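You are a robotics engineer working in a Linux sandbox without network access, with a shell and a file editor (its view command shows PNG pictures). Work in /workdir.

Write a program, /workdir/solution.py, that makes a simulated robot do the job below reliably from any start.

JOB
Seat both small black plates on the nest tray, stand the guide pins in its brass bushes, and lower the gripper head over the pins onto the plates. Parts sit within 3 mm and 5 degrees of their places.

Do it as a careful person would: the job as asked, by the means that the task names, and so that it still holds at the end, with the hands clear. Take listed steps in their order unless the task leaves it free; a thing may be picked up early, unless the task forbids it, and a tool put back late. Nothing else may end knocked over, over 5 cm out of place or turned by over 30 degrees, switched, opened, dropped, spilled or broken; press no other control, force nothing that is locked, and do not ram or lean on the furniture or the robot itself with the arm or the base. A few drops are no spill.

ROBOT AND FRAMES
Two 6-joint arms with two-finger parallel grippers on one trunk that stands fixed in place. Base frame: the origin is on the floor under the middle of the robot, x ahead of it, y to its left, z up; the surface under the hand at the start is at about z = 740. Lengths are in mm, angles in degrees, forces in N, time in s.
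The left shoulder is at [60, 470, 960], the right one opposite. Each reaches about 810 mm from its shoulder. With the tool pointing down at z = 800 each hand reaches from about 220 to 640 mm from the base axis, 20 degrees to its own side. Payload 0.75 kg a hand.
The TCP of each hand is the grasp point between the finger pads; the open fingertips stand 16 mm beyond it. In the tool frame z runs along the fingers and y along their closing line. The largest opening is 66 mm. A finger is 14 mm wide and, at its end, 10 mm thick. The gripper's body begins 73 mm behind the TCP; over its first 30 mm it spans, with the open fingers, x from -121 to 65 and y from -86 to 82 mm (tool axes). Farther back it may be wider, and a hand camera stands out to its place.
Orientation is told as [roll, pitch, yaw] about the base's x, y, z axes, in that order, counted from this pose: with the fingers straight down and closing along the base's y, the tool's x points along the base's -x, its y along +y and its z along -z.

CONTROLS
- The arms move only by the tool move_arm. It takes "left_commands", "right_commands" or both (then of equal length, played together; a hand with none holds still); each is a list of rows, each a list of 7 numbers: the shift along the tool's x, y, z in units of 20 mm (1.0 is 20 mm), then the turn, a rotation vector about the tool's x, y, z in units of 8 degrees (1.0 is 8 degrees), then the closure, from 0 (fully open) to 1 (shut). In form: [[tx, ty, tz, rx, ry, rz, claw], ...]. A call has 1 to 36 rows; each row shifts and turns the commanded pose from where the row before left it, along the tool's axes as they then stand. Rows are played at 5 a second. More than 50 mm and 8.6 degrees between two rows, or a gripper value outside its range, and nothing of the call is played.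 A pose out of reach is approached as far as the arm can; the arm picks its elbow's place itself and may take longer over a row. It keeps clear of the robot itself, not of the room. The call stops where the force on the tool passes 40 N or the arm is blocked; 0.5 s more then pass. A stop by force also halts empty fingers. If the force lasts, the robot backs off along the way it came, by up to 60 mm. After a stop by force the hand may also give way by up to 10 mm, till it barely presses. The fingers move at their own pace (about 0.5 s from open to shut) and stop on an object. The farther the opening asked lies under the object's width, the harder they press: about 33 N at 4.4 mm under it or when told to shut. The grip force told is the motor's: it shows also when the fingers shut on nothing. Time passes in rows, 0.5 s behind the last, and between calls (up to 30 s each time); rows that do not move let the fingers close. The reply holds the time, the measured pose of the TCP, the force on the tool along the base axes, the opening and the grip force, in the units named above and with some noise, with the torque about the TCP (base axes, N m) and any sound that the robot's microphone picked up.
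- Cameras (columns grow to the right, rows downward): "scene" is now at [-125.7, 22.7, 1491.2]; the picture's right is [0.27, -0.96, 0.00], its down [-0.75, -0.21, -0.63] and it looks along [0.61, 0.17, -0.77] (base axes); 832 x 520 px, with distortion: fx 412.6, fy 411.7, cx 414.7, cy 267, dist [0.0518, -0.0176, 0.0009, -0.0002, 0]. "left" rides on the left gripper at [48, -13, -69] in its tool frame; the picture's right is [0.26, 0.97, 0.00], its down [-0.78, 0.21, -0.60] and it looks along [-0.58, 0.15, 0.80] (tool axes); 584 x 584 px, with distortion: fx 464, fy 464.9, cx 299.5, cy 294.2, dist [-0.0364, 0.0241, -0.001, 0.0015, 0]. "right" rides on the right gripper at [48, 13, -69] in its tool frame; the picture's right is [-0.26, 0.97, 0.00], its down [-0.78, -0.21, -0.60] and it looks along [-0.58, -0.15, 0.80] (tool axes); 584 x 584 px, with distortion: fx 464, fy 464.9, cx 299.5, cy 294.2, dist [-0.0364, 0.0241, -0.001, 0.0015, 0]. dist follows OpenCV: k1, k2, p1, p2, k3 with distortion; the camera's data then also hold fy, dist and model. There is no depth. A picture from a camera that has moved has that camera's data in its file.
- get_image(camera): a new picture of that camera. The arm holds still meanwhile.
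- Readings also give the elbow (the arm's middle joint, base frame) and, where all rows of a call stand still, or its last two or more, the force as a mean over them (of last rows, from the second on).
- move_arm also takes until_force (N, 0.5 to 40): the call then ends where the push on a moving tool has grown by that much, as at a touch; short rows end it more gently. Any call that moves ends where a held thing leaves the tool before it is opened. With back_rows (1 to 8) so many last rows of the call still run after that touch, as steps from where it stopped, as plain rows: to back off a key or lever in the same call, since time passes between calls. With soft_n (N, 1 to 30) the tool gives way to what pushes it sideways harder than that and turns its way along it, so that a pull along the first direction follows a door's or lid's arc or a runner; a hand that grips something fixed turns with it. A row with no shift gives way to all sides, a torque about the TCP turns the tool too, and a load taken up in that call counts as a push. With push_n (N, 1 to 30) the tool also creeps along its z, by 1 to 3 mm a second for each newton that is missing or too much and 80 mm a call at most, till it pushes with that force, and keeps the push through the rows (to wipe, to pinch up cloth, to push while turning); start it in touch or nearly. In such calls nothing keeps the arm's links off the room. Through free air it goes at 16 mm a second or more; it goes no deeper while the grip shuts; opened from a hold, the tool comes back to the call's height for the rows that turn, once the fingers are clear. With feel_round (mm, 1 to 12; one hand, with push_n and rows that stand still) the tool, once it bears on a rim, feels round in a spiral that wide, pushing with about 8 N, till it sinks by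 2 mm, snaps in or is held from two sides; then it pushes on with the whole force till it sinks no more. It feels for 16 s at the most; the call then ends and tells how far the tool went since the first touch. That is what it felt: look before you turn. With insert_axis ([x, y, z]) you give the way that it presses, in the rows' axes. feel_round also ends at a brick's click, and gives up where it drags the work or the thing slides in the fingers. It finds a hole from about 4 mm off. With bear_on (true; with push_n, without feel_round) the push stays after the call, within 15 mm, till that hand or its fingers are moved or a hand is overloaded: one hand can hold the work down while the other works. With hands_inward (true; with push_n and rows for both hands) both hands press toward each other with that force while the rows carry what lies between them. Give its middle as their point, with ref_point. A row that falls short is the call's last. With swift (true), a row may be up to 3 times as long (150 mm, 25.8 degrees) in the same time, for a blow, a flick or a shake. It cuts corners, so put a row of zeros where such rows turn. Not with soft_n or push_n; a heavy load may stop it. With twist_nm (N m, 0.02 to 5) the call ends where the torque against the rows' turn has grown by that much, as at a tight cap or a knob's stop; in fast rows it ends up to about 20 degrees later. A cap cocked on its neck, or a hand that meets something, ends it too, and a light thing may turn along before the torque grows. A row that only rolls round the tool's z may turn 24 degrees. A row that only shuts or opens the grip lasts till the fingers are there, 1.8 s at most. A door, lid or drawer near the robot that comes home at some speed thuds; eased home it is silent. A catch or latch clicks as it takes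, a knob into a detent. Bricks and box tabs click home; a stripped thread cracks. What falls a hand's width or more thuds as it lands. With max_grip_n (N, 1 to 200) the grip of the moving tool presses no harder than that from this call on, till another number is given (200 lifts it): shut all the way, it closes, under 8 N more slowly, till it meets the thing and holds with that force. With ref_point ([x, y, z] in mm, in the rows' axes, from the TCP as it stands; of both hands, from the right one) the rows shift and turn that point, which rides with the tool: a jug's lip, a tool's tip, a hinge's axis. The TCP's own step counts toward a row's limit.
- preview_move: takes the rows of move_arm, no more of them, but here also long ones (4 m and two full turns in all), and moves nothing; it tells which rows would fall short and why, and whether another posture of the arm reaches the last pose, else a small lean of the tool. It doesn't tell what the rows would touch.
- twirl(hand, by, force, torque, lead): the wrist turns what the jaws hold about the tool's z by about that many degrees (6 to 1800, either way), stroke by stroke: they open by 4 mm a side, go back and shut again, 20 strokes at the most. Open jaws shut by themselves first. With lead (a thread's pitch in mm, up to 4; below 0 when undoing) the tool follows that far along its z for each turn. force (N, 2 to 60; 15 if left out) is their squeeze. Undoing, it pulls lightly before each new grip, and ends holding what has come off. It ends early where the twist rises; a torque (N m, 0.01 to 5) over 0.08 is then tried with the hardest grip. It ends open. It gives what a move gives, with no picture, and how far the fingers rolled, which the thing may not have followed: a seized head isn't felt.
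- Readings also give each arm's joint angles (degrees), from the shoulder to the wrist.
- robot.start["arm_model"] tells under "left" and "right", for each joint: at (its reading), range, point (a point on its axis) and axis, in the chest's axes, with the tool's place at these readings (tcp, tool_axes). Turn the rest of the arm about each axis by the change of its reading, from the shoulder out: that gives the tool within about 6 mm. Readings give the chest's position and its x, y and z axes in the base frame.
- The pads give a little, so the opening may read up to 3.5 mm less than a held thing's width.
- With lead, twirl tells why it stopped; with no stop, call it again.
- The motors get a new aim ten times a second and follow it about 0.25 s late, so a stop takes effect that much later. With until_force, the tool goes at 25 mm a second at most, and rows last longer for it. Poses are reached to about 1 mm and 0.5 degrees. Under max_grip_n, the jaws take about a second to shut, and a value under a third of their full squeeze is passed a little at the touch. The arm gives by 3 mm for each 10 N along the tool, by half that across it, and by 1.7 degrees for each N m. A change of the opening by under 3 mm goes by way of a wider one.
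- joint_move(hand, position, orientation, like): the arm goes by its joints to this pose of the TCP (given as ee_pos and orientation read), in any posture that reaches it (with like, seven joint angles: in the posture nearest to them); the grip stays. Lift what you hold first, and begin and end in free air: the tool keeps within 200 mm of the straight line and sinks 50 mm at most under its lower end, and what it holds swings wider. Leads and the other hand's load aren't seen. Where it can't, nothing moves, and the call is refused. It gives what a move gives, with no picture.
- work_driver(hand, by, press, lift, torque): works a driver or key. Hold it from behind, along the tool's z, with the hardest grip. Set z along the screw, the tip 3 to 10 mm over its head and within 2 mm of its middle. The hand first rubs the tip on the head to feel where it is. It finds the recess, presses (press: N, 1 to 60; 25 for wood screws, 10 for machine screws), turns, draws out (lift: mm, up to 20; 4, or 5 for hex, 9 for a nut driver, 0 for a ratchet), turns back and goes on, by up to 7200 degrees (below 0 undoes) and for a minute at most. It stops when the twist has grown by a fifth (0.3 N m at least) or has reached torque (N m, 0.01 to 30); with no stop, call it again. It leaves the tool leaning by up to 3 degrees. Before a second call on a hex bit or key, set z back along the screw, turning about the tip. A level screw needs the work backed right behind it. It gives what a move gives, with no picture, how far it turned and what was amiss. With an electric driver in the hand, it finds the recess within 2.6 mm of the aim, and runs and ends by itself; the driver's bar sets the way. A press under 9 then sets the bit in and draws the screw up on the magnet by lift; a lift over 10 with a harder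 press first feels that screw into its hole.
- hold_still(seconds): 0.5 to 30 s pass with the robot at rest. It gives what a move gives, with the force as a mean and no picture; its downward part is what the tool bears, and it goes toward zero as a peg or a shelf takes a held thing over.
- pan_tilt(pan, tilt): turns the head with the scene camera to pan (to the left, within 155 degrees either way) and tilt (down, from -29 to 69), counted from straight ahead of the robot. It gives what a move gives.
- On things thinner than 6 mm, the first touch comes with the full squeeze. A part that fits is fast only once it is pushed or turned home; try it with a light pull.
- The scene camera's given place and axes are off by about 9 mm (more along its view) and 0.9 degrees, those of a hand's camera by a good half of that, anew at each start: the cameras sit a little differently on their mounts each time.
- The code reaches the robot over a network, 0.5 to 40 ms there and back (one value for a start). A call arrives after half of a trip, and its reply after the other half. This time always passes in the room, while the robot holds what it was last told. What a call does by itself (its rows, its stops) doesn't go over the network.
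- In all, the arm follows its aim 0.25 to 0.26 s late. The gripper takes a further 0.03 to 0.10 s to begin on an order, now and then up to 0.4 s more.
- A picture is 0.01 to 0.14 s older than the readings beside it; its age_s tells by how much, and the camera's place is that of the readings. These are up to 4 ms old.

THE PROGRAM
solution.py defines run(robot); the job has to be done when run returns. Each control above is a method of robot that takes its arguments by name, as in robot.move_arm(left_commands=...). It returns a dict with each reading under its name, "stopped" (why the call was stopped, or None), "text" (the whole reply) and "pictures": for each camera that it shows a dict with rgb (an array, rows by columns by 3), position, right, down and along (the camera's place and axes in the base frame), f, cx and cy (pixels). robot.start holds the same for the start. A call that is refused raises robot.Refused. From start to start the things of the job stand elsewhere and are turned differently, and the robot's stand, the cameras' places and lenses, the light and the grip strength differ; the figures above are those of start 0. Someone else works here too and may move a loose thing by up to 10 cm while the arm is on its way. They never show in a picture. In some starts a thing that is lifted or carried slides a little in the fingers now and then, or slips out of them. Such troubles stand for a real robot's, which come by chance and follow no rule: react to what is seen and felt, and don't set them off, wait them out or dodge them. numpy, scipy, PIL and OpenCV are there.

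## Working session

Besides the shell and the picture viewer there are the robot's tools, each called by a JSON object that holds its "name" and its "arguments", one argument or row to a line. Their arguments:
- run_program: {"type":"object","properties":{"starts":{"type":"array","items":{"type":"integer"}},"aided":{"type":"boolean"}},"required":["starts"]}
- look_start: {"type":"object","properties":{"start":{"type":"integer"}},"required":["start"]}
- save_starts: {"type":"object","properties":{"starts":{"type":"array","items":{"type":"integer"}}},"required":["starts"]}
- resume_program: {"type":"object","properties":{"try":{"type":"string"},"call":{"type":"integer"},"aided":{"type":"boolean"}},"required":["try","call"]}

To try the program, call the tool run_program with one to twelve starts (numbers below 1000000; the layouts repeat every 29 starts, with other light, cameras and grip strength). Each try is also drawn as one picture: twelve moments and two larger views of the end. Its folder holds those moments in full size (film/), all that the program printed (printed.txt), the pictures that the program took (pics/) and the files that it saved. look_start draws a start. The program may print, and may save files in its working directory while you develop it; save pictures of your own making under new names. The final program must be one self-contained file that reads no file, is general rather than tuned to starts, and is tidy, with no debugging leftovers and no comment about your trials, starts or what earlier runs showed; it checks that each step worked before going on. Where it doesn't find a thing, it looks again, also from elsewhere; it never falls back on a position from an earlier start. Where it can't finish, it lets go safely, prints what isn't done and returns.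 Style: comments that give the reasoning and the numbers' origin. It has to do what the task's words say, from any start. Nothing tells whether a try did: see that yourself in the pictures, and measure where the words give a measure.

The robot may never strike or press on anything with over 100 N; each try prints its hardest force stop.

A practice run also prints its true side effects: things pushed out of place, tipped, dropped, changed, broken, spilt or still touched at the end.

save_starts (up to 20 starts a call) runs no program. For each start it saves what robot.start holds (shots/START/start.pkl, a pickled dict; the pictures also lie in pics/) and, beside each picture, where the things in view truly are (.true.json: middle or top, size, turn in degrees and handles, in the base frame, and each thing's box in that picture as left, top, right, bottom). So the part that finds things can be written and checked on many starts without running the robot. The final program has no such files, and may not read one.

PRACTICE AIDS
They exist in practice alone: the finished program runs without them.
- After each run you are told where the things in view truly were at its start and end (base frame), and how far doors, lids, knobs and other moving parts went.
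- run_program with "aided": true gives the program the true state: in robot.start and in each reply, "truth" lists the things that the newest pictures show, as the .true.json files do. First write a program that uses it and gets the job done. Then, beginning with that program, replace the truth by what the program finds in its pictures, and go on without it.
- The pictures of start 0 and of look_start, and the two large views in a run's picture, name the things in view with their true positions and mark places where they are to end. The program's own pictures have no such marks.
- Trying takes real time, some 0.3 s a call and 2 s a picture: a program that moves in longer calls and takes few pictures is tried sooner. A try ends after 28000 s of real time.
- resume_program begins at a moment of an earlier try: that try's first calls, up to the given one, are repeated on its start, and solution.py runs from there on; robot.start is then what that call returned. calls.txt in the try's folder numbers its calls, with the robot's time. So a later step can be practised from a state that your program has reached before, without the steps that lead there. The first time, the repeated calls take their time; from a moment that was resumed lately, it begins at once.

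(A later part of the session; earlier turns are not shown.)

{"name": "run_program", "arguments": {
  "starts": [2007,2008,2009,2010,2011,2012]
}}

```text
start 2007: the program ran to its end; ended at 867 s after 344 calls; force stops 0; side effects: none; picture: runs/058_start2007/film.png
truly, at the start (base frame, mm): small black plate middle [343.0, -209.0, 753.0], turned 0.0 degrees; guide pin middle [326.0, -83.0, 792.0], turned -85.0 degrees; small black plate middle [530.0, -160.0, 744.0], turned 102.0 degrees; guide pin middle [376.0, -78.0, 792.0], turned -85.0 degrees; gripper head middle [535.0, 187.0, 785.0], turned -112.0 degrees; nest tray middle [365.0, 90.0, 757.0], turned -90.0 degrees; case middle [337.0, -289.0, 748.0], turned -70.0 degrees; case middle [490.0, -255.0, 748.0], turned -92.0 degrees; pin block middle [351.0, -81.0, 752.0], turned -85.0 degrees; yellow plug middle [306.0, 302.0, 746.0], turned -90.0 degrees; brown mailer left inner wall middle [403.0, -389.0, 741.0], turned to -0.0 degrees (shut 90.0, open 0.0); blue plug middle [374.0, 302.0, 746.0], turned -90.0 degrees; brown mailer left wall top middle [403.0, -420.0, 741.0], turned to -0.0 degrees (shut 90.0, open 0.0); red plug middle [442.0, 302.0, 746.0], turned -90.0 degrees; brown mailer left outer wall middle [403.0, -452.0, 741.0], turned to -0.0 degrees (shut 90.0, open 0.0); brown mailer left front ear middle [330.0, -465.0, 741.0], turned to -0.0 degrees (shut 90.0, open 0.0)
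truly, at the end (base frame, mm): small black plate middle [365.0, 58.0, 772.0], turned -90.0 degrees; guide pin middle [365.0, 174.0, 801.0], turned -30.0 degrees; small black plate middle [365.0, 122.0, 772.0], turned 90.0 degrees; guide pin middle [365.0, 6.0, 801.0], turned -48.0 degrees; gripper head middle [365.0, 89.0, 821.0], turned 91.0 degrees; brown mailer front wall middle [329.0, -565.0, 741.0], turned to 0.0 degrees (shut 90.0, open 0.0); brown mailer left front ear middle [330.0, -465.0, 741.0], turned to -0.0 degrees (shut 90.0, open 0.0); brown mailer middle [403.0, -565.0, 741.0], turned -90.0 degrees; brown mailer left outer wall middle [403.0, -452.0, 741.0], turned to -0.0 degrees (shut 90.0, open 0.0); yellow plug middle [340.0, 392.0, 746.0], turned -90.0 degrees; brown mailer left wall top middle [403.0, -420.0, 741.0], turned to -0.0 degrees (shut 90.0, open 0.0); blue plug middle [408.0, 392.0, 746.0], turned -90.0 degrees; brown mailer right front ear middle [330.0, -664.0, 741.0], turned to -0.0 degrees (shut 90.0, open 0.0); brown mailer back wall middle [478.0, -565.0, 741.0], turned to -0.0 degrees (shut 90.0, open 0.0); brown mailer left inner wall middle [403.0, -389.0, 741.0], turned to -0.0 degrees (shut 90.0, open 0.0); brown mailer left back ear middle [476.0, -465.0, 741.0], turned to 0.0 degrees (shut 90.0, open 0.0)
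truly, parts that move: brown mailer left inner wall turns from 90 (shut) to 0 (open) degrees: -0 at the start, -0 to -0 on the way, -0 at the end; brown mailer left wall top turns from 90 (shut) to 0 (open) degrees: -0 at the start, -0 to -0 on the way, -0 at the end; brown mailer left outer wall turns from 90 (shut) to 0 (open) degrees: -0 at the start, -0 to -0 on the way, -0 at the end; brown mailer left front ear turns from 90 (shut) to 0 (open) degrees: -0 at the start, -0 to -0 on the way, -0 at the end; brown mailer front wall turns from 90 (shut) to 0 (open) degrees: 0 at the start, 0 to 0 on the way, 0 at the end; brown mailer right front ear turns from 90 (shut) to 0 (open) degrees: -0 at the start, -0 to -0 on the way, -0 at the end; brown mailer back wall turns from 90 (shut) to 0 (open) degrees: -0 at the start, -0 to -0 on the way, -0 at the end; brown mailer left back ear turns from 90 (shut) to 0 (open) degrees: 0 at the start, 0 to 0 on the way, 0 at the end
The plates are seated, the pins stand in the bushes, and the head rests on the plates.

start 2008: the program ran to its end; ended at 606 s after 273 calls; force stops 0; side effects: none; picture: runs/058_start2008/film.png
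truly, at the start (base frame, mm): small black plate middle [536.0, -135.0, 753.0], turned -110.0 degrees; guide pin middle [314.0, -122.0, 792.0], turned -85.0 degrees; small black plate middle [379.0, -230.0, 752.0], turned -166.0 degrees; guide pin middle [364.0, -118.0, 792.0], turned -85.0 degrees; gripper head middle [465.0, 115.0, 785.0], turned -81.0 degrees; case middle [387.0, -325.0, 748.0], turned -121.0 degrees; nest tray middle [315.0, 40.0, 757.0], turned -90.0 degrees; brown mailer left inner wall middle [353.0, -439.0, 741.0], turned to -0.0 degrees (shut 90.0, open 0.0); case middle [283.0, -266.0, 748.0], turned -116.0 degrees; brown mailer left wall top middle [353.0, -470.0, 741.0], turned to -0.0 degrees (shut 90.0, open 0.0); brown mailer left back ear middle [426.0, -515.0, 741.0], turned to 0.0 degrees (shut 90.0, open 0.0); pin block middle [339.0, -120.0, 752.0], turned -85.0 degrees; blue plug middle [324.0, 251.0, 746.0], turned -90.0 degrees; brown mailer left lid wing middle [500.0, -522.0, 741.0], turned to 0.0 degrees (shut 90.0, open 0.0); red plug middle [392.0, 251.0, 746.0], turned -90.0 degrees; ribbed rest middle [467.0, -90.0, 748.0], turned -91.0 degrees
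truly, at the end (base frame, mm): small black plate middle [315.0, 8.0, 772.0], turned 90.0 degrees; guide pin middle [315.0, 124.0, 801.0], turned 0.0 degrees; small black plate middle [315.0, 72.0, 772.0], turned 90.0 degrees; guide pin middle [315.0, -44.0, 801.0], turned -90.0 degrees; gripper head middle [315.0, 40.0, 821.0], turned 90.0 degrees; brown mailer left outer wall middle [353.0, -502.0, 741.0], turned to -0.0 degrees (shut 90.0, open 0.0); brown mailer left front ear middle [280.0, -515.0, 741.0], turned to -0.0 degrees (shut 90.0, open 0.0); brown mailer left wall top middle [353.0, -470.0, 741.0], turned to -0.0 degrees (shut 90.0, open 0.0); brown mailer left inner wall middle [353.0, -439.0, 741.0], turned to -0.0 degrees (shut 90.0, open 0.0); brown mailer left back ear middle [426.0, -515.0, 741.0], turned to 0.0 degrees (shut 90.0, open 0.0); brown mailer middle [353.0, -615.0, 741.0], turned -90.0 degrees; brown mailer front wall middle [279.0, -615.0, 741.0], turned to 0.0 degrees (shut 90.0, open 0.0); brown mailer back wall middle [428.0, -615.0, 741.0], turned to -0.0 degrees (shut 90.0, open 0.0); brown mailer left lid wing middle [500.0, -522.0, 741.0], turned to 0.0 degrees (shut 90.0, open 0.0); blue plug middle [358.0, 341.0, 746.0], turned -90.0 degrees; yellow plug middle [290.0, 341.0, 746.0], turned -90.0 degrees
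truly, parts that move: brown mailer left inner wall turns from 90 (shut) to 0 (open) degrees: -0 at the start, -0 to -0 on the way, -0 at the end; brown mailer left wall top turns from 90 (shut) to 0 (open) degrees: -0 at the start, -0 to -0 on the way, -0 at the end; brown mailer left back ear turns from 90 (shut) to 0 (open) degrees: 0 at the start, 0 to 0 on the way, 0 at the end; brown mailer left lid wing turns from 90 (shut) to 0 (open) degrees: 0 at the start, 0 to 0 on the way, 0 at the end; brown mailer left outer wall turns from 90 (shut) to 0 (open) degrees: -0 at the start, -0 to -0 on the way, -0 at the end; brown mailer left front ear turns from 90 (shut) to 0 (open) degrees: -0 at the start, -0 to -0 on the way, -0 at the end; brown mailer front wall turns from 90 (shut) to 0 (open) degrees: 0 at the start, 0 to 0 on the way, 0 at the end; brown mailer back wall turns from 90 (shut) to 0 (open) degrees: -0 at the start, -0 to -0 on the way, -0 at the end
The plates are seated, the pins stand in the bushes, and the head rests on the plates.

start 2009: the program ran to its end; ended at 811 s after 345 calls; force stops 0; side effects: none; picture: runs/058_start2009/film.png
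truly, at the start (base frame, mm): small black plate middle [500.0, -35.0, 755.0], turned -27.0 degrees; guide pin middle [312.0, 35.0, 792.0], turned -115.0 degrees; small black plate middle [499.0, 214.0, 744.0], turned 137.0 degrees; guide pin middle [357.0, 14.0, 792.0], turned -115.0 degrees; gripper head middle [686.0, 208.0, 785.0], turned -102.0 degrees; case middle [370.0, -155.0, 748.0], turned -87.0 degrees; pin block middle [334.0, 25.0, 752.0], turned -115.0 degrees; case middle [490.0, -155.0, 748.0], turned -92.0 degrees; ribbed rest middle [487.0, 42.0, 748.0], turned -95.0 degrees; nest tray middle [365.0, 190.0, 757.0], turned -90.0 degrees; brown mailer left inner wall middle [403.0, -289.0, 741.0], turned to -0.0 degrees (shut 90.0, open 0.0); brown mailer left wall top middle [403.0, -320.0, 741.0], turned to -0.0 degrees (shut 90.0, open 0.0); blue plug middle [374.0, 401.0, 746.0], turned -90.0 degrees; yellow plug middle [306.0, 401.0, 746.0], turned -90.0 degrees; red plug middle [442.0, 401.0, 746.0], turned -90.0 degrees; brown mailer left outer wall middle [403.0, -352.0, 741.0], turned to -0.0 degrees (shut 90.0, open 0.0)
truly, at the end (base frame, mm): small black plate middle [365.0, 222.0, 772.0], turned 90.0 degrees; guide pin middle [364.0, 106.0, 801.0], turned 76.0 degrees; small black plate middle [365.0, 158.0, 772.0], turned -90.0 degrees; guide pin middle [365.0, 274.0, 801.0], turned 76.0 degrees; gripper head middle [364.0, 190.0, 821.0], turned -90.0 degrees; yellow plug middle [340.0, 491.0, 746.0], turned -90.0 degrees; brown mailer right front ear middle [330.0, -565.0, 741.0], turned to -0.0 degrees (shut 90.0, open 0.0); brown mailer front wall middle [329.0, -465.0, 741.0], turned to 0.0 degrees (shut 90.0, open 0.0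); blue plug middle [408.0, 491.0, 746.0], turned -90.0 degrees; brown mailer right outer wall middle [403.0, -578.0, 741.0], turned to -0.0 degrees (shut 90.0, open 0.0); brown mailer middle [403.0, -465.0, 741.0], turned -90.0 degrees; yellow plug middle [306.0, 401.0, 746.0], turned -90.0 degrees; brown mailer right wall top middle [403.0, -610.0, 741.0], turned to -0.0 degrees (shut 90.0, open 0.0); blue plug middle [374.0, 401.0, 746.0], turned -90.0 degrees; brown mailer right inner wall middle [403.0, -641.0, 741.0], turned to -0.0 degrees (shut 90.0, open 0.0); red plug middle [476.0, 491.0, 746.0], turned -90.0 degrees
truly, parts that move: brown mailer left inner wall turns from 90 (shut) to 0 (open) degrees: -0 at the start, -0 to -0 on the way, -0 at the end; brown mailer left wall top turns from 90 (shut) to 0 (open) degrees: -0 at the start, -0 to -0 on the way, -0 at the end; brown mailer left outer wall turns from 90 (shut) to 0 (open) degrees: -0 at the start, -0 to -0 on the way, -0 at the end; brown mailer right front ear turns from 90 (shut) to 0 (open) degrees: -0 at the start, -0 to -0 on the way, -0 at the end; brown mailer front wall turns from 90 (shut) to 0 (open) degrees: 0 at the start, 0 to 0 on the way, 0 at the end; brown mailer right outer wall turns from 90 (shut) to 0 (open) degrees: -0 at the start, -0 to -0 on the way, -0 at the end; brown mailer right wall top turns from 90 (shut) to 0 (open) degrees: -0 at the start, -0 to -0 on the way, -0 at the end; brown mailer right inner wall turns from 90 (shut) to 0 (open) degrees: -0 at the start, -0 to -0 on the way, -0 at the end
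The plates are seated, the pins stand in the bushes, and the head rests on the plates.

start 2010: the program ran to its end; ended at 1025 s after 414 calls; force stops 0; side effects: none; picture: runs/058_start2010/film.png
truly, at the start (base frame, mm): small black plate middle [509.0, 189.0, 760.0], turned -94.0 degrees; guide pin middle [353.0, -22.0, 792.0], turned -76.0 degrees; small black plate middle [520.0, 80.0, 755.0], turned -171.0 degrees; guide pin middle [402.0, -10.0, 792.0], turned -76.0 degrees; gripper head middle [710.0, 132.0, 760.0], turned -157.0 degrees; pin block middle [378.0, -16.0, 752.0], turned -76.0 degrees; case middle [370.0, -155.0, 748.0], turned -87.0 degrees; nest tray middle [365.0, 190.0, 757.0], turned -90.0 degrees; blue plug middle [374.0, 401.0, 746.0], turned -90.0 degrees; yellow plug middle [306.0, 401.0, 746.0], turned -90.0 degrees; red plug middle [442.0, 401.0, 746.0], turned -90.0 degrees; case middle [490.0, -155.0, 748.0], turned -92.0 degrees; yellow plug middle [340.0, 491.0, 746.0], turned -90.0 degrees; blue plug middle [408.0, 491.0, 746.0], turned -90.0 degrees; brown mailer left inner wall middle [403.0, -289.0, 741.0], turned to -0.0 degrees (shut 90.0, open 0.0); ribbed rest middle [506.0, 150.0, 748.0], turned -94.0 degrees
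truly, at the end (base frame, mm): small black plate middle [364.0, 222.0, 772.0], turned -91.0 degrees; guide pin middle [362.0, 106.0, 801.0], turned 17.0 degrees; small black plate middle [363.0, 158.0, 772.0], turned -91.0 degrees; guide pin middle [365.0, 274.0, 801.0], turned 78.0 degrees; gripper head middle [364.0, 191.0, 821.0], turned -91.0 degrees; yellow plug middle [340.0, 491.0, 746.0], turned -90.0 degrees; brown mailer right front ear middle [330.0, -565.0, 741.0], turned to -0.0 degrees (shut 90.0, open 0.0); brown mailer front wall middle [329.0, -465.0, 741.0], turned to 0.0 degrees (shut 90.0, open 0.0); blue plug middle [408.0, 491.0, 746.0], turned -90.0 degrees; brown mailer right outer wall middle [403.0, -578.0, 741.0], turned to -0.0 degrees (shut 90.0, open 0.0); brown mailer middle [403.0, -465.0, 741.0], turned -90.0 degrees; brown mailer right wall top middle [403.0, -610.0, 741.0], turned to -0.0 degrees (shut 90.0, open 0.0); yellow plug middle [306.0, 401.0, 746.0], turned -90.0 degrees; blue plug middle [374.0, 401.0, 746.0], turned -90.0 degrees; brown mailer right inner wall middle [403.0, -641.0, 741.0], turned to -0.0 degrees (shut 90.0, open 0.0); red plug middle [476.0, 491.0, 746.0], turned -90.0 degrees
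truly, parts that move: brown mailer left inner wall turns from 90 (shut) to 0 (open) degrees: -0 at the start, -0 to -0 on the way, -0 at the end; brown mailer left wall top turns from 90 (shut) to 0 (open) degrees: -0 at the start, -0 to -0 on the way, -0 at the end; brown mailer right front ear turns from 90 (shut) to 0 (open) degrees: -0 at the start, -0 to -0 on the way, -0 at the end; brown mailer front wall turns from 90 (shut) to 0 (open) degrees: 0 at the start, 0 to 0 on the way, 0 at the end; brown mailer right outer wall turns from 90 (shut) to 0 (open) degrees: -0 at the start, -0 to -0 on the way, -0 at the end; brown mailer right wall top turns from 90 (shut) to 0 (open) degrees: -0 at the start, -0 to -0 on the way, -0 at the end; brown mailer right inner wall turns from 90 (shut) to 0 (open) degrees: -0 at the start, -0 to -0 on the way, -0 at the end; brown mailer left front ear turns from 90 (shut) to 0 (open) degrees: -0 at the start, -0 to -0 on the way, -0 at the end
Trouble: the left arm was stopped on its way: stopped in row 17 (left hand): the held thing left the tool; the commanded pose is now the measured one.
Trouble: the head isn't where it was put.
Trouble: the right arm was stopped on its way: stopped in row 8 (right hand): the held thing left the tool; the commanded pose is now the measured one.
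The plates are seated, the pins stand in the bushes, and the head rests on the plates.

start 2011: the program ran to its end; ended at 752 s after 325 calls; force stops 0; side effects: none; picture: runs/058_start2011/film.png
truly, at the start (base frame, mm): small black plate middle [472.0, -51.0, 754.0], turned -176.0 degrees; guide pin middle [315.0, -56.0, 792.0], turned -107.0 degrees; small black plate middle [590.0, -99.0, 744.0], turned -75.0 degrees; guide pin middle [363.0, -71.0, 792.0], turned -107.0 degrees; gripper head middle [696.0, 201.0, 760.0], turned -26.0 degrees; pin block middle [339.0, -64.0, 752.0], turned -107.0 degrees; case middle [370.0, -255.0, 748.0], turned -87.0 degrees; nest tray middle [365.0, 90.0, 757.0], turned -90.0 degrees; ribbed rest middle [510.0, -7.0, 748.0], turned -86.0 degrees; case middle [490.0, -255.0, 748.0], turned -92.0 degrees; yellow plug middle [306.0, 301.0, 746.0], turned -90.0 degrees; blue plug middle [374.0, 301.0, 746.0], turned -90.0 degrees; red plug middle [442.0, 301.0, 746.0], turned -90.0 degrees; brown mailer left inner wall middle [403.0, -389.0, 741.0], turned to -0.0 degrees (shut 90.0, open 0.0); yellow plug middle [340.0, 391.0, 746.0], turned -90.0 degrees; blue plug middle [408.0, 391.0, 746.0], turned -90.0 degrees
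truly, at the end (base frame, mm): small black plate middle [365.0, 122.0, 772.0], turned -90.0 degrees; guide pin middle [365.0, 174.0, 801.0], turned -91.0 degrees; small black plate middle [365.0, 58.0, 772.0], turned -90.0 degrees; guide pin middle [366.0, 6.0, 801.0], turned -91.0 degrees; gripper head middle [366.0, 90.0, 821.0], turned -90.0 degrees; brown mailer front wall middle [329.0, -565.0, 741.0], turned to 0.0 degrees (shut 90.0, open 0.0); brown mailer left front ear middle [330.0, -465.0, 741.0], turned to -0.0 degrees (shut 90.0, open 0.0); brown mailer middle [403.0, -565.0, 741.0], turned -90.0 degrees; brown mailer left outer wall middle [403.0, -452.0, 741.0], turned to -0.0 degrees (shut 90.0, open 0.0); yellow plug middle [340.0, 391.0, 746.0], turned -90.0 degrees; brown mailer left wall top middle [403.0, -420.0, 741.0], turned to -0.0 degrees (shut 90.0, open 0.0); brown mailer right front ear middle [330.0, -665.0, 741.0], turned to -0.0 degrees (shut 90.0, open 0.0); blue plug middle [408.0, 391.0, 746.0], turned -90.0 degrees; brown mailer left inner wall middle [403.0, -389.0, 741.0], turned to -0.0 degrees (shut 90.0, open 0.0); brown mailer back wall middle [478.0, -565.0, 741.0], turned to -0.0 degrees (shut 90.0, open 0.0); brown mailer left back ear middle [476.0, -465.0, 741.0], turned to 0.0 degrees (shut 90.0, open 0.0)
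truly, parts that move: brown mailer left inner wall turns from 90 (shut) to 0 (open) degrees: -0 at the start, -0 to -0 on the way, -0 at the end; brown mailer front wall turns from 90 (shut) to 0 (open) degrees: 0 at the start, 0 to 0 on the way, 0 at the end; brown mailer left front ear turns from 90 (shut) to 0 (open) degrees: -0 at the start, -0 to -0 on the way, -0 at the end; brown mailer left outer wall turns from 90 (shut) to 0 (open) degrees: -0 at the start, -0 to -0 on the way, -0 at the end; brown mailer left wall top turns from 90 (shut) to 0 (open) degrees: -0 at the start, -0 to -0 on the way, -0 at the end; brown mailer right front ear turns from 90 (shut) to 0 (open) degrees: -0 at the start, -0 to -0 on the way, -0 at the end; brown mailer back wall turns from 90 (shut) to 0 (open) degrees: -0 at the start, -0 to -0 on the way, -0 at the end; brown mailer left back ear turns from 90 (shut) to 0 (open) degrees: 0 at the start, 0 to 0 on the way, 0 at the end
The plates are seated, the pins stand in the bushes, and the head rests on the plates.

start 2012: the program ran to its end; ended at 913 s after 425 calls; force stops 0; side effects: none; picture: runs/058_start2012/film.png
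truly, at the start (base frame, mm): small black plate middle [556.0, 41.0, 744.0], turned -28.0 degrees; guide pin middle [282.0, -8.0, 792.0], turned -110.0 degrees; small black plate middle [438.0, -32.0, 752.0], turned 59.0 degrees; guide pin middle [329.0, -25.0, 792.0], turned -110.0 degrees; gripper head middle [478.0, 321.0, 760.0], turned -148.0 degrees; pin block middle [306.0, -16.0, 752.0], turned -110.0 degrees; nest tray middle [315.0, 190.0, 757.0], turned -90.0 degrees; case middle [320.0, -155.0, 748.0], turned -87.0 degrees; case middle [440.0, -155.0, 748.0], turned -92.0 degrees; ribbed rest middle [446.0, 69.0, 748.0], turned -87.0 degrees; brown mailer left inner wall middle [353.0, -289.0, 741.0], turned to -0.0 degrees (shut 90.0, open 0.0); blue plug middle [324.0, 401.0, 746.0], turned -90.0 degrees; yellow plug middle [256.0, 401.0, 746.0], turned -90.0 degrees; parking stand middle [555.0, 195.0, 761.0], turned -90.0 degrees; red plug middle [392.0, 401.0, 746.0], turned -90.0 degrees; brown mailer left wall top middle [353.0, -320.0, 741.0], turned to -0.0 degrees (shut 90.0, open 0.0)
truly, at the end (base frame, mm): small black plate middle [315.0, 158.0, 772.0], turned 90.0 degrees; guide pin middle [315.0, 274.0, 801.0], turned -90.0 degrees; small black plate middle [315.0, 222.0, 772.0], turned 90.0 degrees; guide pin middle [315.0, 106.0, 801.0], turned -91.0 degrees; gripper head middle [315.0, 190.0, 821.0], turned 90.0 degrees; blue plug middle [358.0, 491.0, 746.0], turned -90.0 degrees; yellow plug middle [290.0, 491.0, 746.0], turned -90.0 degrees; brown mailer middle [353.0, -465.0, 741.0], turned -90.0 degrees; brown mailer right outer wall middle [353.0, -578.0, 741.0], turned to -0.0 degrees (shut 90.0, open 0.0); brown mailer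 right front ear middle [280.0, -565.0, 741.0], turned to -0.0 degrees (shut 90.0, open 0.0); brown mailer front wall middle [279.0, -465.0, 741.0], turned to 0.0 degrees (shut 90.0, open 0.0); red plug middle [426.0, 491.0, 746.0], turned -90.0 degrees; brown mailer right wall top middle [353.0, -610.0, 741.0], turned to -0.0 degrees (shut 90.0, open 0.0); blue plug middle [324.0, 401.0, 746.0], turned -90.0 degrees; brown mailer right back ear middle [426.0, -565.0, 741.0], turned to 0.0 degrees (shut 90.0, open 0.0); brown mailer back wall middle [428.0, -465.0, 741.0], turned to -0.0 degrees (shut 90.0, open 0.0)
truly, parts that move: brown mailer left inner wall turns from 90 (shut) to 0 (open) degrees: -0 at the start, -0 to -0 on the way, -0 at the end; brown mailer left wall top turns from 90 (shut) to 0 (open) degrees: -0 at the start, -0 to -0 on the way, -0 at the end; brown mailer right outer wall turns from 90 (shut) to 0 (open) degrees: -0 at the start, -0 to -0 on the way, -0 at the end; brown mailer right front ear turns from 90 (shut) to 0 (open) degrees: -0 at the start, -0 to -0 on the way, -0 at the end; brown mailer front wall turns from 90 (shut) to 0 (open) degrees: 0 at the start, 0 to 0 on the way, 0 at the end; brown mailer right wall top turns from 90 (shut) to 0 (open) degrees: -0 at the start, -0 to -0 on the way, -0 at the end; brown mailer right back ear turns from 90 (shut) to 0 (open) degrees: 0 at the start, 0 to 0 on the way, 0 at the end; brown mailer back wall turns from 90 (shut) to 0 (open) degrees: -0 at the start, -0 to -0 on the way, -0 at the end
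Trouble: the plate doesn't sit in its place.
Trouble: the head is no longer where it was.
The plates are seated, the pins stand in the bushes, and the head rests on the plates.
```

View /workdir/runs/058_start2010/film.png

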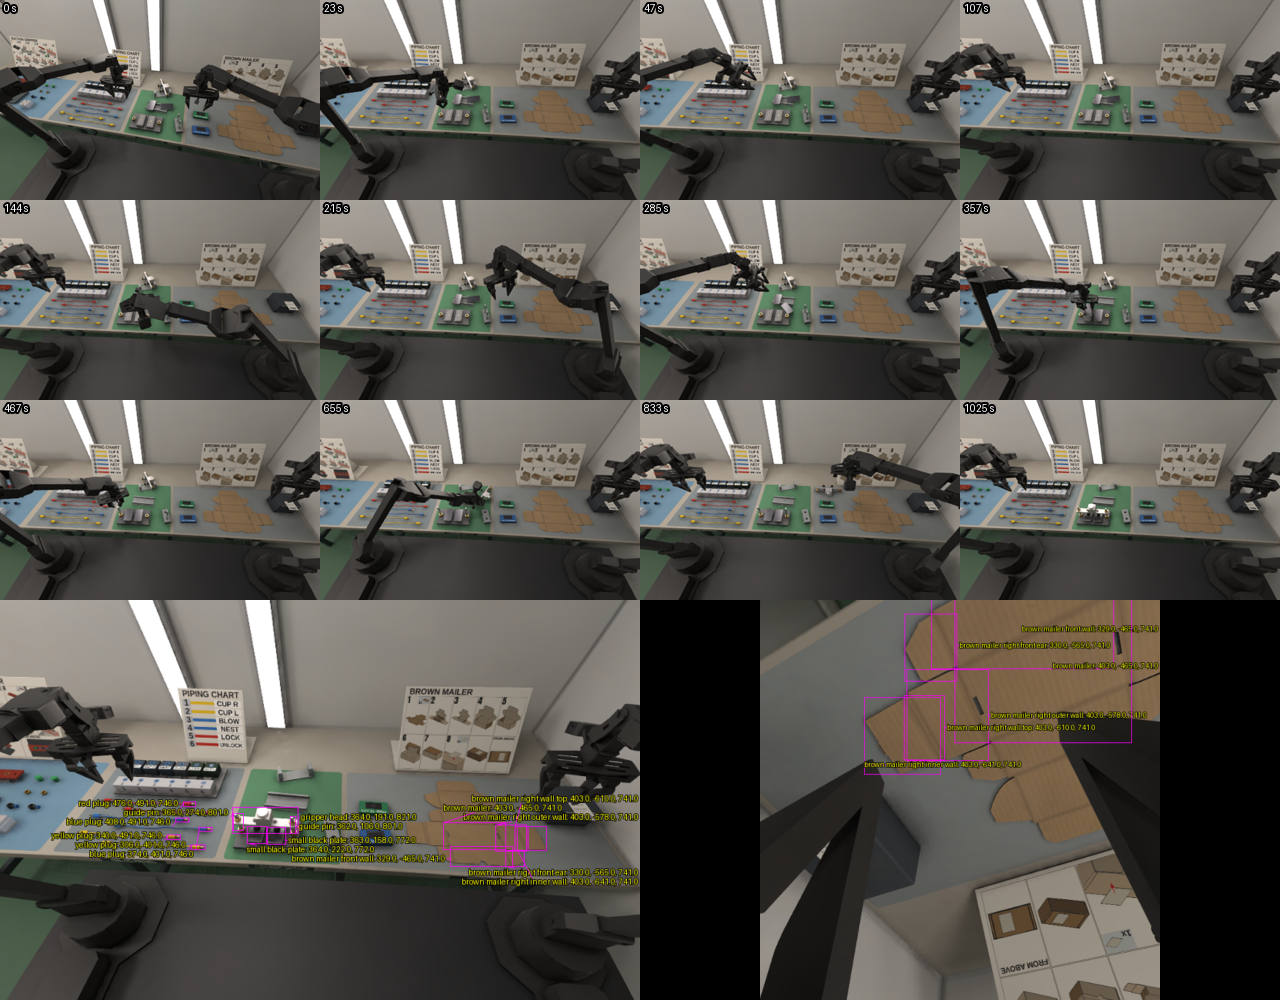

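```bash
cd /workdir && cat runs/058_start2010/printed.txt && grep -n "left the tool" runs/058_start2010/calls.txt | head
```

```text
Trouble: the left arm was stopped on its way: stopped in row 17 (left hand): the held thing left the tool; the commanded pose is now the measured one.
Trouble: the head isn't where it was put.
Trouble: the right arm was stopped on its way: stopped in row 8 (right hand): the held thing left the tool; the commanded pose is now the measured one.
The plates are seated, the pins stand in the bushes, and the head rests on the plates.
```

{"name": "run_program", "arguments": {
  "starts": [2013,2014,2015,2016,2017,2018]
}}

```text
start 2013: the program ran to its end; ended at 839 s after 323 calls; force stops 0; side effects: none; picture: runs/059_start2013/film.png
truly, at the start (base frame, mm): small black plate middle [466.0, 229.0, 757.0], turned -5.0 degrees; guide pin middle [320.0, 29.0, 792.0], turned -111.0 degrees; small black plate middle [331.0, -86.0, 753.0], turned 39.0 degrees; guide pin middle [367.0, 11.0, 792.0], turned -111.0 degrees; gripper head middle [682.0, 225.0, 788.0], turned 123.0 degrees; pin block middle [343.0, 20.0, 752.0], turned -111.0 degrees; case middle [355.0, -161.0, 748.0], turned -96.0 degrees; red plug middle [442.0, 401.0, 746.0], turned -90.0 degrees; blue plug middle [374.0, 401.0, 746.0], turned -90.0 degrees; case middle [490.0, -155.0, 748.0], turned -92.0 degrees; yellow plug middle [306.0, 401.0, 746.0], turned -90.0 degrees; nest tray middle [365.0, 190.0, 757.0], turned -90.0 degrees; blue plug middle [408.0, 491.0, 746.0], turned -90.0 degrees; red plug middle [476.0, 491.0, 746.0], turned -90.0 degrees; ribbed rest middle [495.0, 171.0, 748.0], turned -91.0 degrees; yellow plug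 middle [340.0, 491.0, 746.0], turned -90.0 degrees
truly, at the end (base frame, mm): small black plate middle [365.0, 158.0, 772.0], turned 90.0 degrees; guide pin middle [365.0, 106.0, 801.0], turned 101.0 degrees; small black plate middle [365.0, 222.0, 772.0], turned 90.0 degrees; guide pin middle [365.0, 274.0, 801.0], turned 76.0 degrees; gripper head middle [365.0, 190.0, 821.0], turned -90.0 degrees; yellow plug middle [340.0, 491.0, 746.0], turned -90.0 degrees; brown mailer right front ear middle [330.0, -565.0, 741.0], turned to -0.0 degrees (shut 90.0, open 0.0); brown mailer front wall middle [329.0, -465.0, 741.0], turned to 0.0 degrees (shut 90.0, open 0.0); blue plug middle [408.0, 491.0, 746.0], turned -90.0 degrees; brown mailer middle [403.0, -465.0, 741.0], turned -90.0 degrees; brown mailer right outer wall middle [403.0, -578.0, 741.0], turned to -0.0 degrees (shut 90.0, open 0.0); yellow plug middle [306.0, 401.0, 746.0], turned -90.0 degrees; brown mailer right wall top middle [403.0, -610.0, 741.0], turned to -0.0 degrees (shut 90.0, open 0.0); blue plug middle [374.0, 401.0, 746.0], turned -90.0 degrees; brown mailer right inner wall middle [403.0, -641.0, 741.0], turned to -0.0 degrees (shut 90.0, open 0.0); red plug middle [476.0, 491.0, 746.0], turned -90.0 degrees
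truly, parts that move: brown mailer left inner wall turns from 90 (shut) to 0 (open) degrees: -0 at the start, -0 to -0 on the way, -0 at the end; brown mailer right front ear turns from 90 (shut) to 0 (open) degrees: -0 at the start, -0 to -0 on the way, -0 at the end; brown mailer front wall turns from 90 (shut) to 0 (open) degrees: 0 at the start, 0 to 0 on the way, 0 at the end; brown mailer right outer wall turns from 90 (shut) to 0 (open) degrees: -0 at the start, -0 to -0 on the way, -0 at the end; brown mailer right wall top turns from 90 (shut) to 0 (open) degrees: -0 at the start, -0 to -0 on the way, -0 at the end; brown mailer right inner wall turns from 90 (shut) to 0 (open) degrees: -0 at the start, -0 to -0 on the way, -0 at the end; brown mailer left front ear turns from 90 (shut) to 0 (open) degrees: -0 at the start, -0 to -0 on the way, -0 at the end; brown mailer right back ear turns from 90 (shut) to 0 (open) degrees: 0 at the start, 0 to 0 on the way, 0 at the end
Trouble: the plate slipped out of the fingers.
The plates are seated, the pins stand in the bushes, and the head rests on the plates.

start 2014: the program ran to its end; ended at 704 s after 317 calls; force stops 0; side effects: none; picture: runs/059_start2014/film.png
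truly, at the start (base frame, mm): small black plate middle [444.0, 85.0, 752.0], turned 83.0 degrees; guide pin middle [279.0, -41.0, 792.0], turned -81.0 degrees; small black plate middle [525.0, -57.0, 752.0], turned 156.0 degrees; guide pin middle [328.0, -33.0, 792.0], turned -81.0 degrees; gripper head middle [638.0, 135.0, 789.0], turned -29.0 degrees; pin block middle [304.0, -37.0, 752.0], turned -81.0 degrees; nest tray middle [315.0, 140.0, 757.0], turned -90.0 degrees; case middle [320.0, -205.0, 748.0], turned -87.0 degrees; case middle [440.0, -205.0, 748.0], turned -92.0 degrees; ribbed rest middle [456.0, -11.0, 748.0], turned -82.0 degrees; blue plug middle [324.0, 351.0, 746.0], turned -90.0 degrees; yellow plug middle [256.0, 351.0, 746.0], turned -90.0 degrees; red plug middle [392.0, 351.0, 746.0], turned -90.0 degrees; brown mailer left inner wall middle [353.0, -339.0, 741.0], turned to -0.0 degrees (shut 90.0, open 0.0); parking stand middle [564.0, 117.0, 761.0], turned -107.0 degrees; brown mailer left wall top middle [353.0, -370.0, 741.0], turned to -0.0 degrees (shut 90.0, open 0.0)
truly, at the end (base frame, mm): small black plate middle [315.0, 108.0, 772.0], turned 90.0 degrees; guide pin middle [315.0, 56.0, 801.0], turned -134.0 degrees; small black plate middle [315.0, 172.0, 772.0], turned 90.0 degrees; guide pin middle [315.0, 224.0, 801.0], turned 120.0 degrees; gripper head middle [316.0, 139.0, 821.0], turned 90.0 degrees; brown mailer middle [353.0, -515.0, 741.0], turned -90.0 degrees; brown mailer front wall middle [279.0, -515.0, 741.0], turned to 0.0 degrees (shut 90.0, open 0.0); blue plug middle [358.0, 441.0, 746.0], turned -90.0 degrees; yellow plug middle [290.0, 441.0, 746.0], turned -90.0 degrees; brown mailer back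 wall middle [428.0, -515.0, 741.0], turned to -0.0 degrees (shut 90.0, open 0.0); brown mailer right front ear middle [280.0, -615.0, 741.0], turned to -0.0 degrees (shut 90.0, open 0.0); brown mailer right outer wall middle [353.0, -628.0, 741.0], turned to -0.0 degrees (shut 90.0, open 0.0); red plug middle [426.0, 441.0, 746.0], turned -90.0 degrees; brown mailer left front ear middle [280.0, -415.0, 741.0], turned to -0.0 degrees (shut 90.0, open 0.0); brown mailer left outer wall middle [353.0, -402.0, 741.0], turned to -0.0 degrees (shut 90.0, open 0.0); brown mailer right back ear middle [426.0, -615.0, 741.0], turned to 0.0 degrees (shut 90.0, open 0.0)
truly, parts that move: brown mailer left inner wall turns from 90 (shut) to 0 (open) degrees: -0 at the start, -0 to -0 on the way, -0 at the end; brown mailer left wall top turns from 90 (shut) to 0 (open) degrees: -0 at the start, -0 to -0 on the way, -0 at the end; brown mailer front wall turns from 90 (shut) to 0 (open) degrees: 0 at the start, 0 to 0 on the way, 0 at the end; brown mailer back wall turns from 90 (shut) to 0 (open) degrees: -0 at the start, -0 to -0 on the way, -0 at the end; brown mailer right front ear turns from 90 (shut) to 0 (open) degrees: -0 at the start, -0 to -0 on the way, -0 at the end; brown mailer right outer wall turns from 90 (shut) to 0 (open) degrees: -0 at the start, -0 to -0 on the way, -0 at the end; brown mailer left front ear turns from 90 (shut) to 0 (open) degrees: -0 at the start, -0 to -0 on the way, -0 at the end; brown mailer left outer wall turns from 90 (shut) to 0 (open) degrees: -0 at the start, -0 to -0 on the way, -0 at the end
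The plates are seated, the pins stand in the bushes, and the head rests on the plates.

start 2015: the program ran to its end; ended at 958 s after 416 calls; force stops 0; side effects: none; picture: runs/059_start2015/film.png
truly, at the start (base frame, mm): small black plate middle [458.0, -34.0, 752.0], turned 147.0 degrees; guide pin middle [300.0, 71.0, 792.0], turned -81.0 degrees; small black plate middle [471.0, 295.0, 744.0], turned 32.0 degrees; guide pin middle [349.0, 79.0, 792.0], turned -81.0 degrees; gripper head middle [665.0, 213.0, 785.0], turned -73.0 degrees; red plug middle [392.0, 452.0, 746.0], turned -90.0 degrees; blue plug middle [324.0, 452.0, 746.0], turned -90.0 degrees; nest tray middle [315.0, 240.0, 757.0], turned -90.0 degrees; red plug middle [426.0, 542.0, 746.0], turned -90.0 degrees; parking stand middle [555.0, 245.0, 761.0], turned -90.0 degrees; blue plug middle [358.0, 542.0, 746.0], turned -90.0 degrees; yellow plug middle [256.0, 452.0, 746.0], turned -90.0 degrees; pin block middle [324.0, 75.0, 752.0], turned -81.0 degrees; yellow plug middle [290.0, 542.0, 746.0], turned -90.0 degrees; case middle [429.0, -124.0, 748.0], turned -67.0 degrees; ribbed rest middle [455.0, 115.0, 748.0], turned -90.0 degrees
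truly, at the end (base frame, mm): small black plate middle [315.0, 272.0, 772.0], turned 90.0 degrees; guide pin middle [315.0, 156.0, 801.0], turned 101.0 degrees; small black plate middle [315.0, 208.0, 772.0], turned -90.0 degrees; guide pin middle [315.0, 324.0, 801.0], turned 95.0 degrees; gripper head middle [316.0, 239.0, 821.0], turned 90.0 degrees; blue plug middle [358.0, 542.0, 746.0], turned -90.0 degrees; brown mailer right outer wall middle [353.0, -527.0, 741.0], turned to -0.0 degrees (shut 90.0, open 0.0); brown mailer right wall top middle [353.0, -560.0, 741.0], turned to -0.0 degrees (shut 90.0, open 0.0); blue plug middle [324.0, 452.0, 746.0], turned -90.0 degrees; yellow plug middle [290.0, 542.0, 746.0], turned -90.0 degrees; brown mailer right front ear middle [280.0, -514.0, 741.0], turned to -0.0 degrees (shut 90.0, open 0.0); red plug middle [392.0, 452.0, 746.0], turned -90.0 degrees; brown mailer right inner wall middle [353.0, -591.0, 741.0], turned to -0.0 degrees (shut 90.0, open 0.0); red plug middle [426.0, 542.0, 746.0], turned -90.0 degrees; brown mailer right back ear middle [426.0, -514.0, 741.0], turned to 0.0 degrees (shut 90.0, open 0.0); yellow plug middle [256.0, 452.0, 746.0], turned -90.0 degrees
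truly, parts that move: brown mailer left inner wall turns from 90 (shut) to 0 (open) degrees: -0 at the start, -0 to -0 on the way, -0 at the end; brown mailer right outer wall turns from 90 (shut) to 0 (open) degrees: -0 at the start, -0 to -0 on the way, -0 at the end; brown mailer right wall top turns from 90 (shut) to 0 (open) degrees: -0 at the start, -0 to -0 on the way, -0 at the end; brown mailer right front ear turns from 90 (shut) to 0 (open) degrees: -0 at the start, -0 to -0 on the way, -0 at the end; brown mailer right inner wall turns from 90 (shut) to 0 (open) degrees: -0 at the start, -0 to -0 on the way, -0 at the end; brown mailer right back ear turns from 90 (shut) to 0 (open) degrees: 0 at the start, 0 to 0 on the way, 0 at the end; brown mailer front wall turns from 90 (shut) to 0 (open) degrees: 0 at the start, 0 to 0 on the way, 0 at the end; brown mailer back wall turns from 90 (shut) to 0 (open) degrees: -0 at the start, -0 to -0 on the way, -0 at the end
Trouble: the left arm was stopped on its way: stopped in row 9 (left hand): the held thing left the tool; the commanded pose is now the measured one.
Trouble: the plate is no longer where it was.
Trouble: the plate doesn't sit in its place.
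The plates are seated, the pins stand in the bushes, and the head rests on the plates.

start 2016: the program ran to its end; ended at 642 s after 289 calls; force stops 0; side effects: none; picture: runs/059_start2016/film.png
truly, at the start (base frame, mm): small black plate middle [509.0, 84.0, 760.0], turned -90.0 degrees; guide pin middle [371.0, -6.0, 792.0], turned -89.0 degrees; small black plate middle [564.0, 17.0, 755.0], turned -80.0 degrees; guide pin middle [421.0, -5.0, 792.0], turned -89.0 degrees; gripper head middle [561.0, 254.0, 789.0], turned -12.0 degrees; pin block middle [396.0, -5.0, 752.0], turned -89.0 degrees; case middle [370.0, -155.0, 748.0], turned -87.0 degrees; case middle [490.0, -155.0, 748.0], turned -92.0 degrees; ribbed rest middle [509.0, 44.0, 748.0], turned -90.0 degrees; red plug middle [442.0, 401.0, 746.0], turned -90.0 degrees; blue plug middle [374.0, 401.0, 746.0], turned -90.0 degrees; nest tray middle [365.0, 190.0, 757.0], turned -90.0 degrees; yellow plug middle [306.0, 401.0, 746.0], turned -90.0 degrees; blue plug middle [408.0, 491.0, 746.0], turned -90.0 degrees; red plug middle [476.0, 491.0, 746.0], turned -90.0 degrees; yellow plug middle [340.0, 491.0, 746.0], turned -90.0 degrees
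truly, at the end (base frame, mm): small black plate middle [365.0, 158.0, 772.0], turned 90.0 degrees; guide pin middle [365.0, 274.0, 801.0], turned -60.0 degrees; small black plate middle [365.0, 222.0, 772.0], turned -90.0 degrees; guide pin middle [365.0, 106.0, 801.0], turned -3.0 degrees; gripper head middle [365.0, 189.0, 821.0], turned 90.0 degrees; yellow plug middle [340.0, 491.0, 746.0], turned -90.0 degrees; brown mailer right front ear middle [330.0, -565.0, 741.0], turned to -0.0 degrees (shut 90.0, open 0.0); brown mailer front wall middle [329.0, -465.0, 741.0], turned to 0.0 degrees (shut 90.0, open 0.0); blue plug middle [408.0, 491.0, 746.0], turned -90.0 degrees; brown mailer middle [403.0, -465.0, 741.0], turned -90.0 degrees; brown mailer right outer wall middle [403.0, -578.0, 741.0], turned to -0.0 degrees (shut 90.0, open 0.0); yellow plug middle [306.0, 401.0, 746.0], turned -90.0 degrees; brown mailer right wall top middle [403.0, -610.0, 741.0], turned to -0.0 degrees (shut 90.0, open 0.0); blue plug middle [374.0, 401.0, 746.0], turned -90.0 degrees; brown mailer right inner wall middle [403.0, -641.0, 741.0], turned to -0.0 degrees (shut 90.0, open 0.0); brown mailer left front ear middle [330.0, -365.0, 741.0], turned to -0.0 degrees (shut 90.0, open 0.0)
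truly, parts that move: brown mailer right front ear turns from 90 (shut) to 0 (open) degrees: -0 at the start, -0 to -0 on the way, -0 at the end; brown mailer front wall turns from 90 (shut) to 0 (open) degrees: 0 at the start, 0 to 0 on the way, 0 at the end; brown mailer right outer wall turns from 90 (shut) to 0 (open) degrees: -0 at the start, -0 to -0 on the way, -0 at the end; brown mailer right wall top turns from 90 (shut) to 0 (open) degrees: -0 at the start, -0 to -0 on the way, -0 at the end; brown mailer right inner wall turns from 90 (shut) to 0 (open) degrees: -0 at the start, -0 to -0 on the way, -0 at the end; brown mailer right back ear turns from 90 (shut) to 0 (open) degrees: 0 at the start, 0 to 0 on the way, 0 at the end; brown mailer left front ear turns from 90 (shut) to 0 (open) degrees: -0 at the start, -0 to -0 on the way, -0 at the end; brown mailer back wall turns from 90 (shut) to 0 (open) degrees: -0 at the start, -0 to -0 on the way, -0 at the end
The plates are seated, the pins stand in the bushes, and the head rests on the plates.

start 2017: the program ran to its end; ended at 843 s after 362 calls; force stops 0; side effects: none; picture: runs/059_start2017/film.png
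truly, at the start (base frame, mm): small black plate middle [587.0, -108.0, 744.0], turned 9.0 degrees; guide pin middle [318.0, -58.0, 792.0], turned -104.0 degrees; small black plate middle [334.0, -225.0, 752.0], turned -151.0 degrees; guide pin middle [367.0, -70.0, 792.0], turned -104.0 degrees; gripper head middle [532.0, 171.0, 789.0], turned -31.0 degrees; nest tray middle [365.0, 90.0, 757.0], turned -90.0 degrees; pin block middle [342.0, -64.0, 752.0], turned -104.0 degrees; case middle [307.0, -300.0, 748.0], turned -90.0 degrees; yellow plug middle [306.0, 302.0, 746.0], turned -90.0 degrees; blue plug middle [374.0, 302.0, 746.0], turned -90.0 degrees; red plug middle [442.0, 302.0, 746.0], turned -90.0 degrees; case middle [490.0, -255.0, 748.0], turned -92.0 degrees; parking stand middle [572.0, 130.0, 761.0], turned -87.0 degrees; ribbed rest middle [505.0, -35.0, 748.0], turned -90.0 degrees; brown mailer left inner wall middle [403.0, -389.0, 741.0], turned to -0.0 degrees (shut 90.0, open 0.0); yellow plug middle [340.0, 392.0, 746.0], turned -90.0 degrees
truly, at the end (base frame, mm): small black plate middle [365.0, 58.0, 772.0], turned -90.0 degrees; guide pin middle [365.0, 174.0, 801.0], turned -18.0 degrees; small black plate middle [365.0, 122.0, 772.0], turned -90.0 degrees; guide pin middle [365.0, 6.0, 801.0], turned 144.0 degrees; gripper head middle [365.0, 90.0, 821.0], turned 90.0 degrees; brown mailer front wall middle [329.0, -565.0, 741.0], turned to 0.0 degrees (shut 90.0, open 0.0); brown mailer left front ear middle [330.0, -465.0, 741.0], turned to -0.0 degrees (shut 90.0, open 0.0); brown mailer middle [403.0, -565.0, 741.0], turned -90.0 degrees; brown mailer left outer wall middle [403.0, -452.0, 741.0], turned to -0.0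 degrees (shut 90.0, open 0.0); yellow plug middle [340.0, 392.0, 746.0], turned -90.0 degrees; brown mailer left wall top middle [403.0, -420.0, 741.0], turned to -0.0 degrees (shut 90.0, open 0.0); brown mailer right front ear middle [330.0, -664.0, 741.0], turned to -0.0 degrees (shut 90.0, open 0.0); blue plug middle [408.0, 392.0, 746.0], turned -90.0 degrees; brown mailer left inner wall middle [403.0, -389.0, 741.0], turned to -0.0 degrees (shut 90.0, open 0.0); brown mailer back wall middle [478.0, -565.0, 741.0], turned to -0.0 degrees (shut 90.0, open 0.0); brown mailer left back ear middle [476.0, -465.0, 741.0], turned to 0.0 degrees (shut 90.0, open 0.0)
truly, parts that move: brown mailer left inner wall turns from 90 (shut) to 0 (open) degrees: -0 at the start, -0 to -0 on the way, -0 at the end; brown mailer front wall turns from 90 (shut) to 0 (open) degrees: 0 at the start, 0 to 0 on the way, 0 at the end; brown mailer left front ear turns from 90 (shut) to 0 (open) degrees: -0 at the start, -0 to -0 on the way, -0 at the end; brown mailer left outer wall turns from 90 (shut) to 0 (open) degrees: -0 at the start, -0 to -0 on the way, -0 at the end; brown mailer left wall top turns from 90 (shut) to 0 (open) degrees: -0 at the start, -0 to -0 on the way, -0 at the end; brown mailer right front ear turns from 90 (shut) to 0 (open) degrees: -0 at the start, -0 to -0 on the way, -0 at the end; brown mailer back wall turns from 90 (shut) to 0 (open) degrees: -0 at the start, -0 to -0 on the way, -0 at the end; brown mailer left back ear turns from 90 (shut) to 0 (open) degrees: 0 at the start, 0 to 0 on the way, 0 at the end
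The plates are seated, the pins stand in the bushes, and the head rests on the plates.

start 2018: the program ran to its end; ended at 735 s after 343 calls; force stops 1, the hardest at 40 N; side effects: none; picture: runs/059_start2018/film.png
truly, at the start (base frame, mm): small black plate middle [463.0, 161.0, 744.0], turned 146.0 degrees; guide pin middle [307.0, -12.0, 792.0], turned -91.0 degrees; small black plate middle [434.0, -105.0, 744.0], turned 54.0 degrees; guide pin middle [357.0, -13.0, 792.0], turned -91.0 degrees; gripper head middle [660.0, 159.0, 785.0], turned 57.0 degrees; nest tray middle [315.0, 140.0, 757.0], turned -90.0 degrees; case middle [320.0, -205.0, 748.0], turned -87.0 degrees; pin block middle [332.0, -13.0, 752.0], turned -91.0 degrees; red plug middle [392.0, 351.0, 746.0], turned -90.0 degrees; blue plug middle [324.0, 351.0, 746.0], turned -90.0 degrees; case middle [440.0, -205.0, 748.0], turned -92.0 degrees; parking stand middle [555.0, 145.0, 761.0], turned -90.0 degrees; yellow plug middle [256.0, 351.0, 746.0], turned -90.0 degrees; ribbed rest middle [455.0, 15.0, 748.0], turned -90.0 degrees; brown mailer left inner wall middle [353.0, -339.0, 741.0], turned to -0.0 degrees (shut 90.0, open 0.0); blue plug middle [358.0, 441.0, 746.0], turned -90.0 degrees
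truly, at the end (base frame, mm): small black plate middle [315.0, 108.0, 772.0], turned 90.0 degrees; guide pin middle [314.0, 224.0, 801.0], turned -99.0 degrees; small black plate middle [315.0, 172.0, 772.0], turned -90.0 degrees; guide pin middle [314.0, 56.0, 801.0], turned -89.0 degrees; gripper head middle [314.0, 141.0, 821.0], turned -90.0 degrees; brown mailer middle [353.0, -515.0, 741.0], turned -90.0 degrees; brown mailer front wall middle [279.0, -515.0, 741.0], turned to 0.0 degrees (shut 90.0, open 0.0); blue plug middle [358.0, 441.0, 746.0], turned -90.0 degrees; yellow plug middle [290.0, 441.0, 746.0], turned -90.0 degrees; brown mailer back wall middle [428.0, -515.0, 741.0], turned to -0.0 degrees (shut 90.0, open 0.0); brown mailer right front ear middle [280.0, -615.0, 741.0], turned to -0.0 degrees (shut 90.0, open 0.0); brown mailer right outer wall middle [353.0, -628.0, 741.0], turned to -0.0 degrees (shut 90.0, open 0.0); red plug middle [426.0, 441.0, 746.0], turned -90.0 degrees; brown mailer left front ear middle [280.0, -415.0, 741.0], turned to -0.0 degrees (shut 90.0, open 0.0); brown mailer left outer wall middle [353.0, -402.0, 741.0], turned to -0.0 degrees (shut 90.0, open 0.0); brown mailer right back ear middle [426.0, -615.0, 741.0], turned to 0.0 degrees (shut 90.0, open 0.0)
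truly, parts that move: brown mailer left inner wall turns from 90 (shut) to 0 (open) degrees: -0 at the start, -0 to -0 on the way, -0 at the end; brown mailer front wall turns from 90 (shut) to 0 (open) degrees: 0 at the start, 0 to 0 on the way, 0 at the end; brown mailer back wall turns from 90 (shut) to 0 (open) degrees: -0 at the start, -0 to -0 on the way, -0 at the end; brown mailer right front ear turns from 90 (shut) to 0 (open) degrees: -0 at the start, -0 to -0 on the way, -0 at the end; brown mailer left front ear turns from 90 (shut) to 0 (open) degrees: -0 at the start, -0 to -0 on the way, -0 at the end; brown mailer right outer wall turns from 90 (shut) to 0 (open) degrees: -0 at the start, -0 to -0 on the way, -0 at the end; brown mailer left outer wall turns from 90 (shut) to 0 (open) degrees: -0 at the start, -0 to -0 on the way, -0 at the end; brown mailer right back ear turns from 90 (shut) to 0 (open) degrees: 0 at the start, 0 to 0 on the way, 0 at the end
Trouble: the fingers didn't get hold of the plate.
The plates are seated, the pins stand in the bushes, and the head rests on the plates.
```

```bash
cd /workdir && ls runs/059_start2018 | head && head -5 runs/059_start2018/calls.txt | cut -c1-250 && grep -n -i "force\|stop" runs/059_start2018/calls.txt | grep -v until_force | cut -c1-260 | head -20
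```

```text
calls.txt
film
film.png
pics
printed.txt
solution.py
1 3.0 s move_arm
2 6.4 s move_arm
3 7.5 s pan_tilt
4 7.5 s get_image
5 17.9 s move_arm
```

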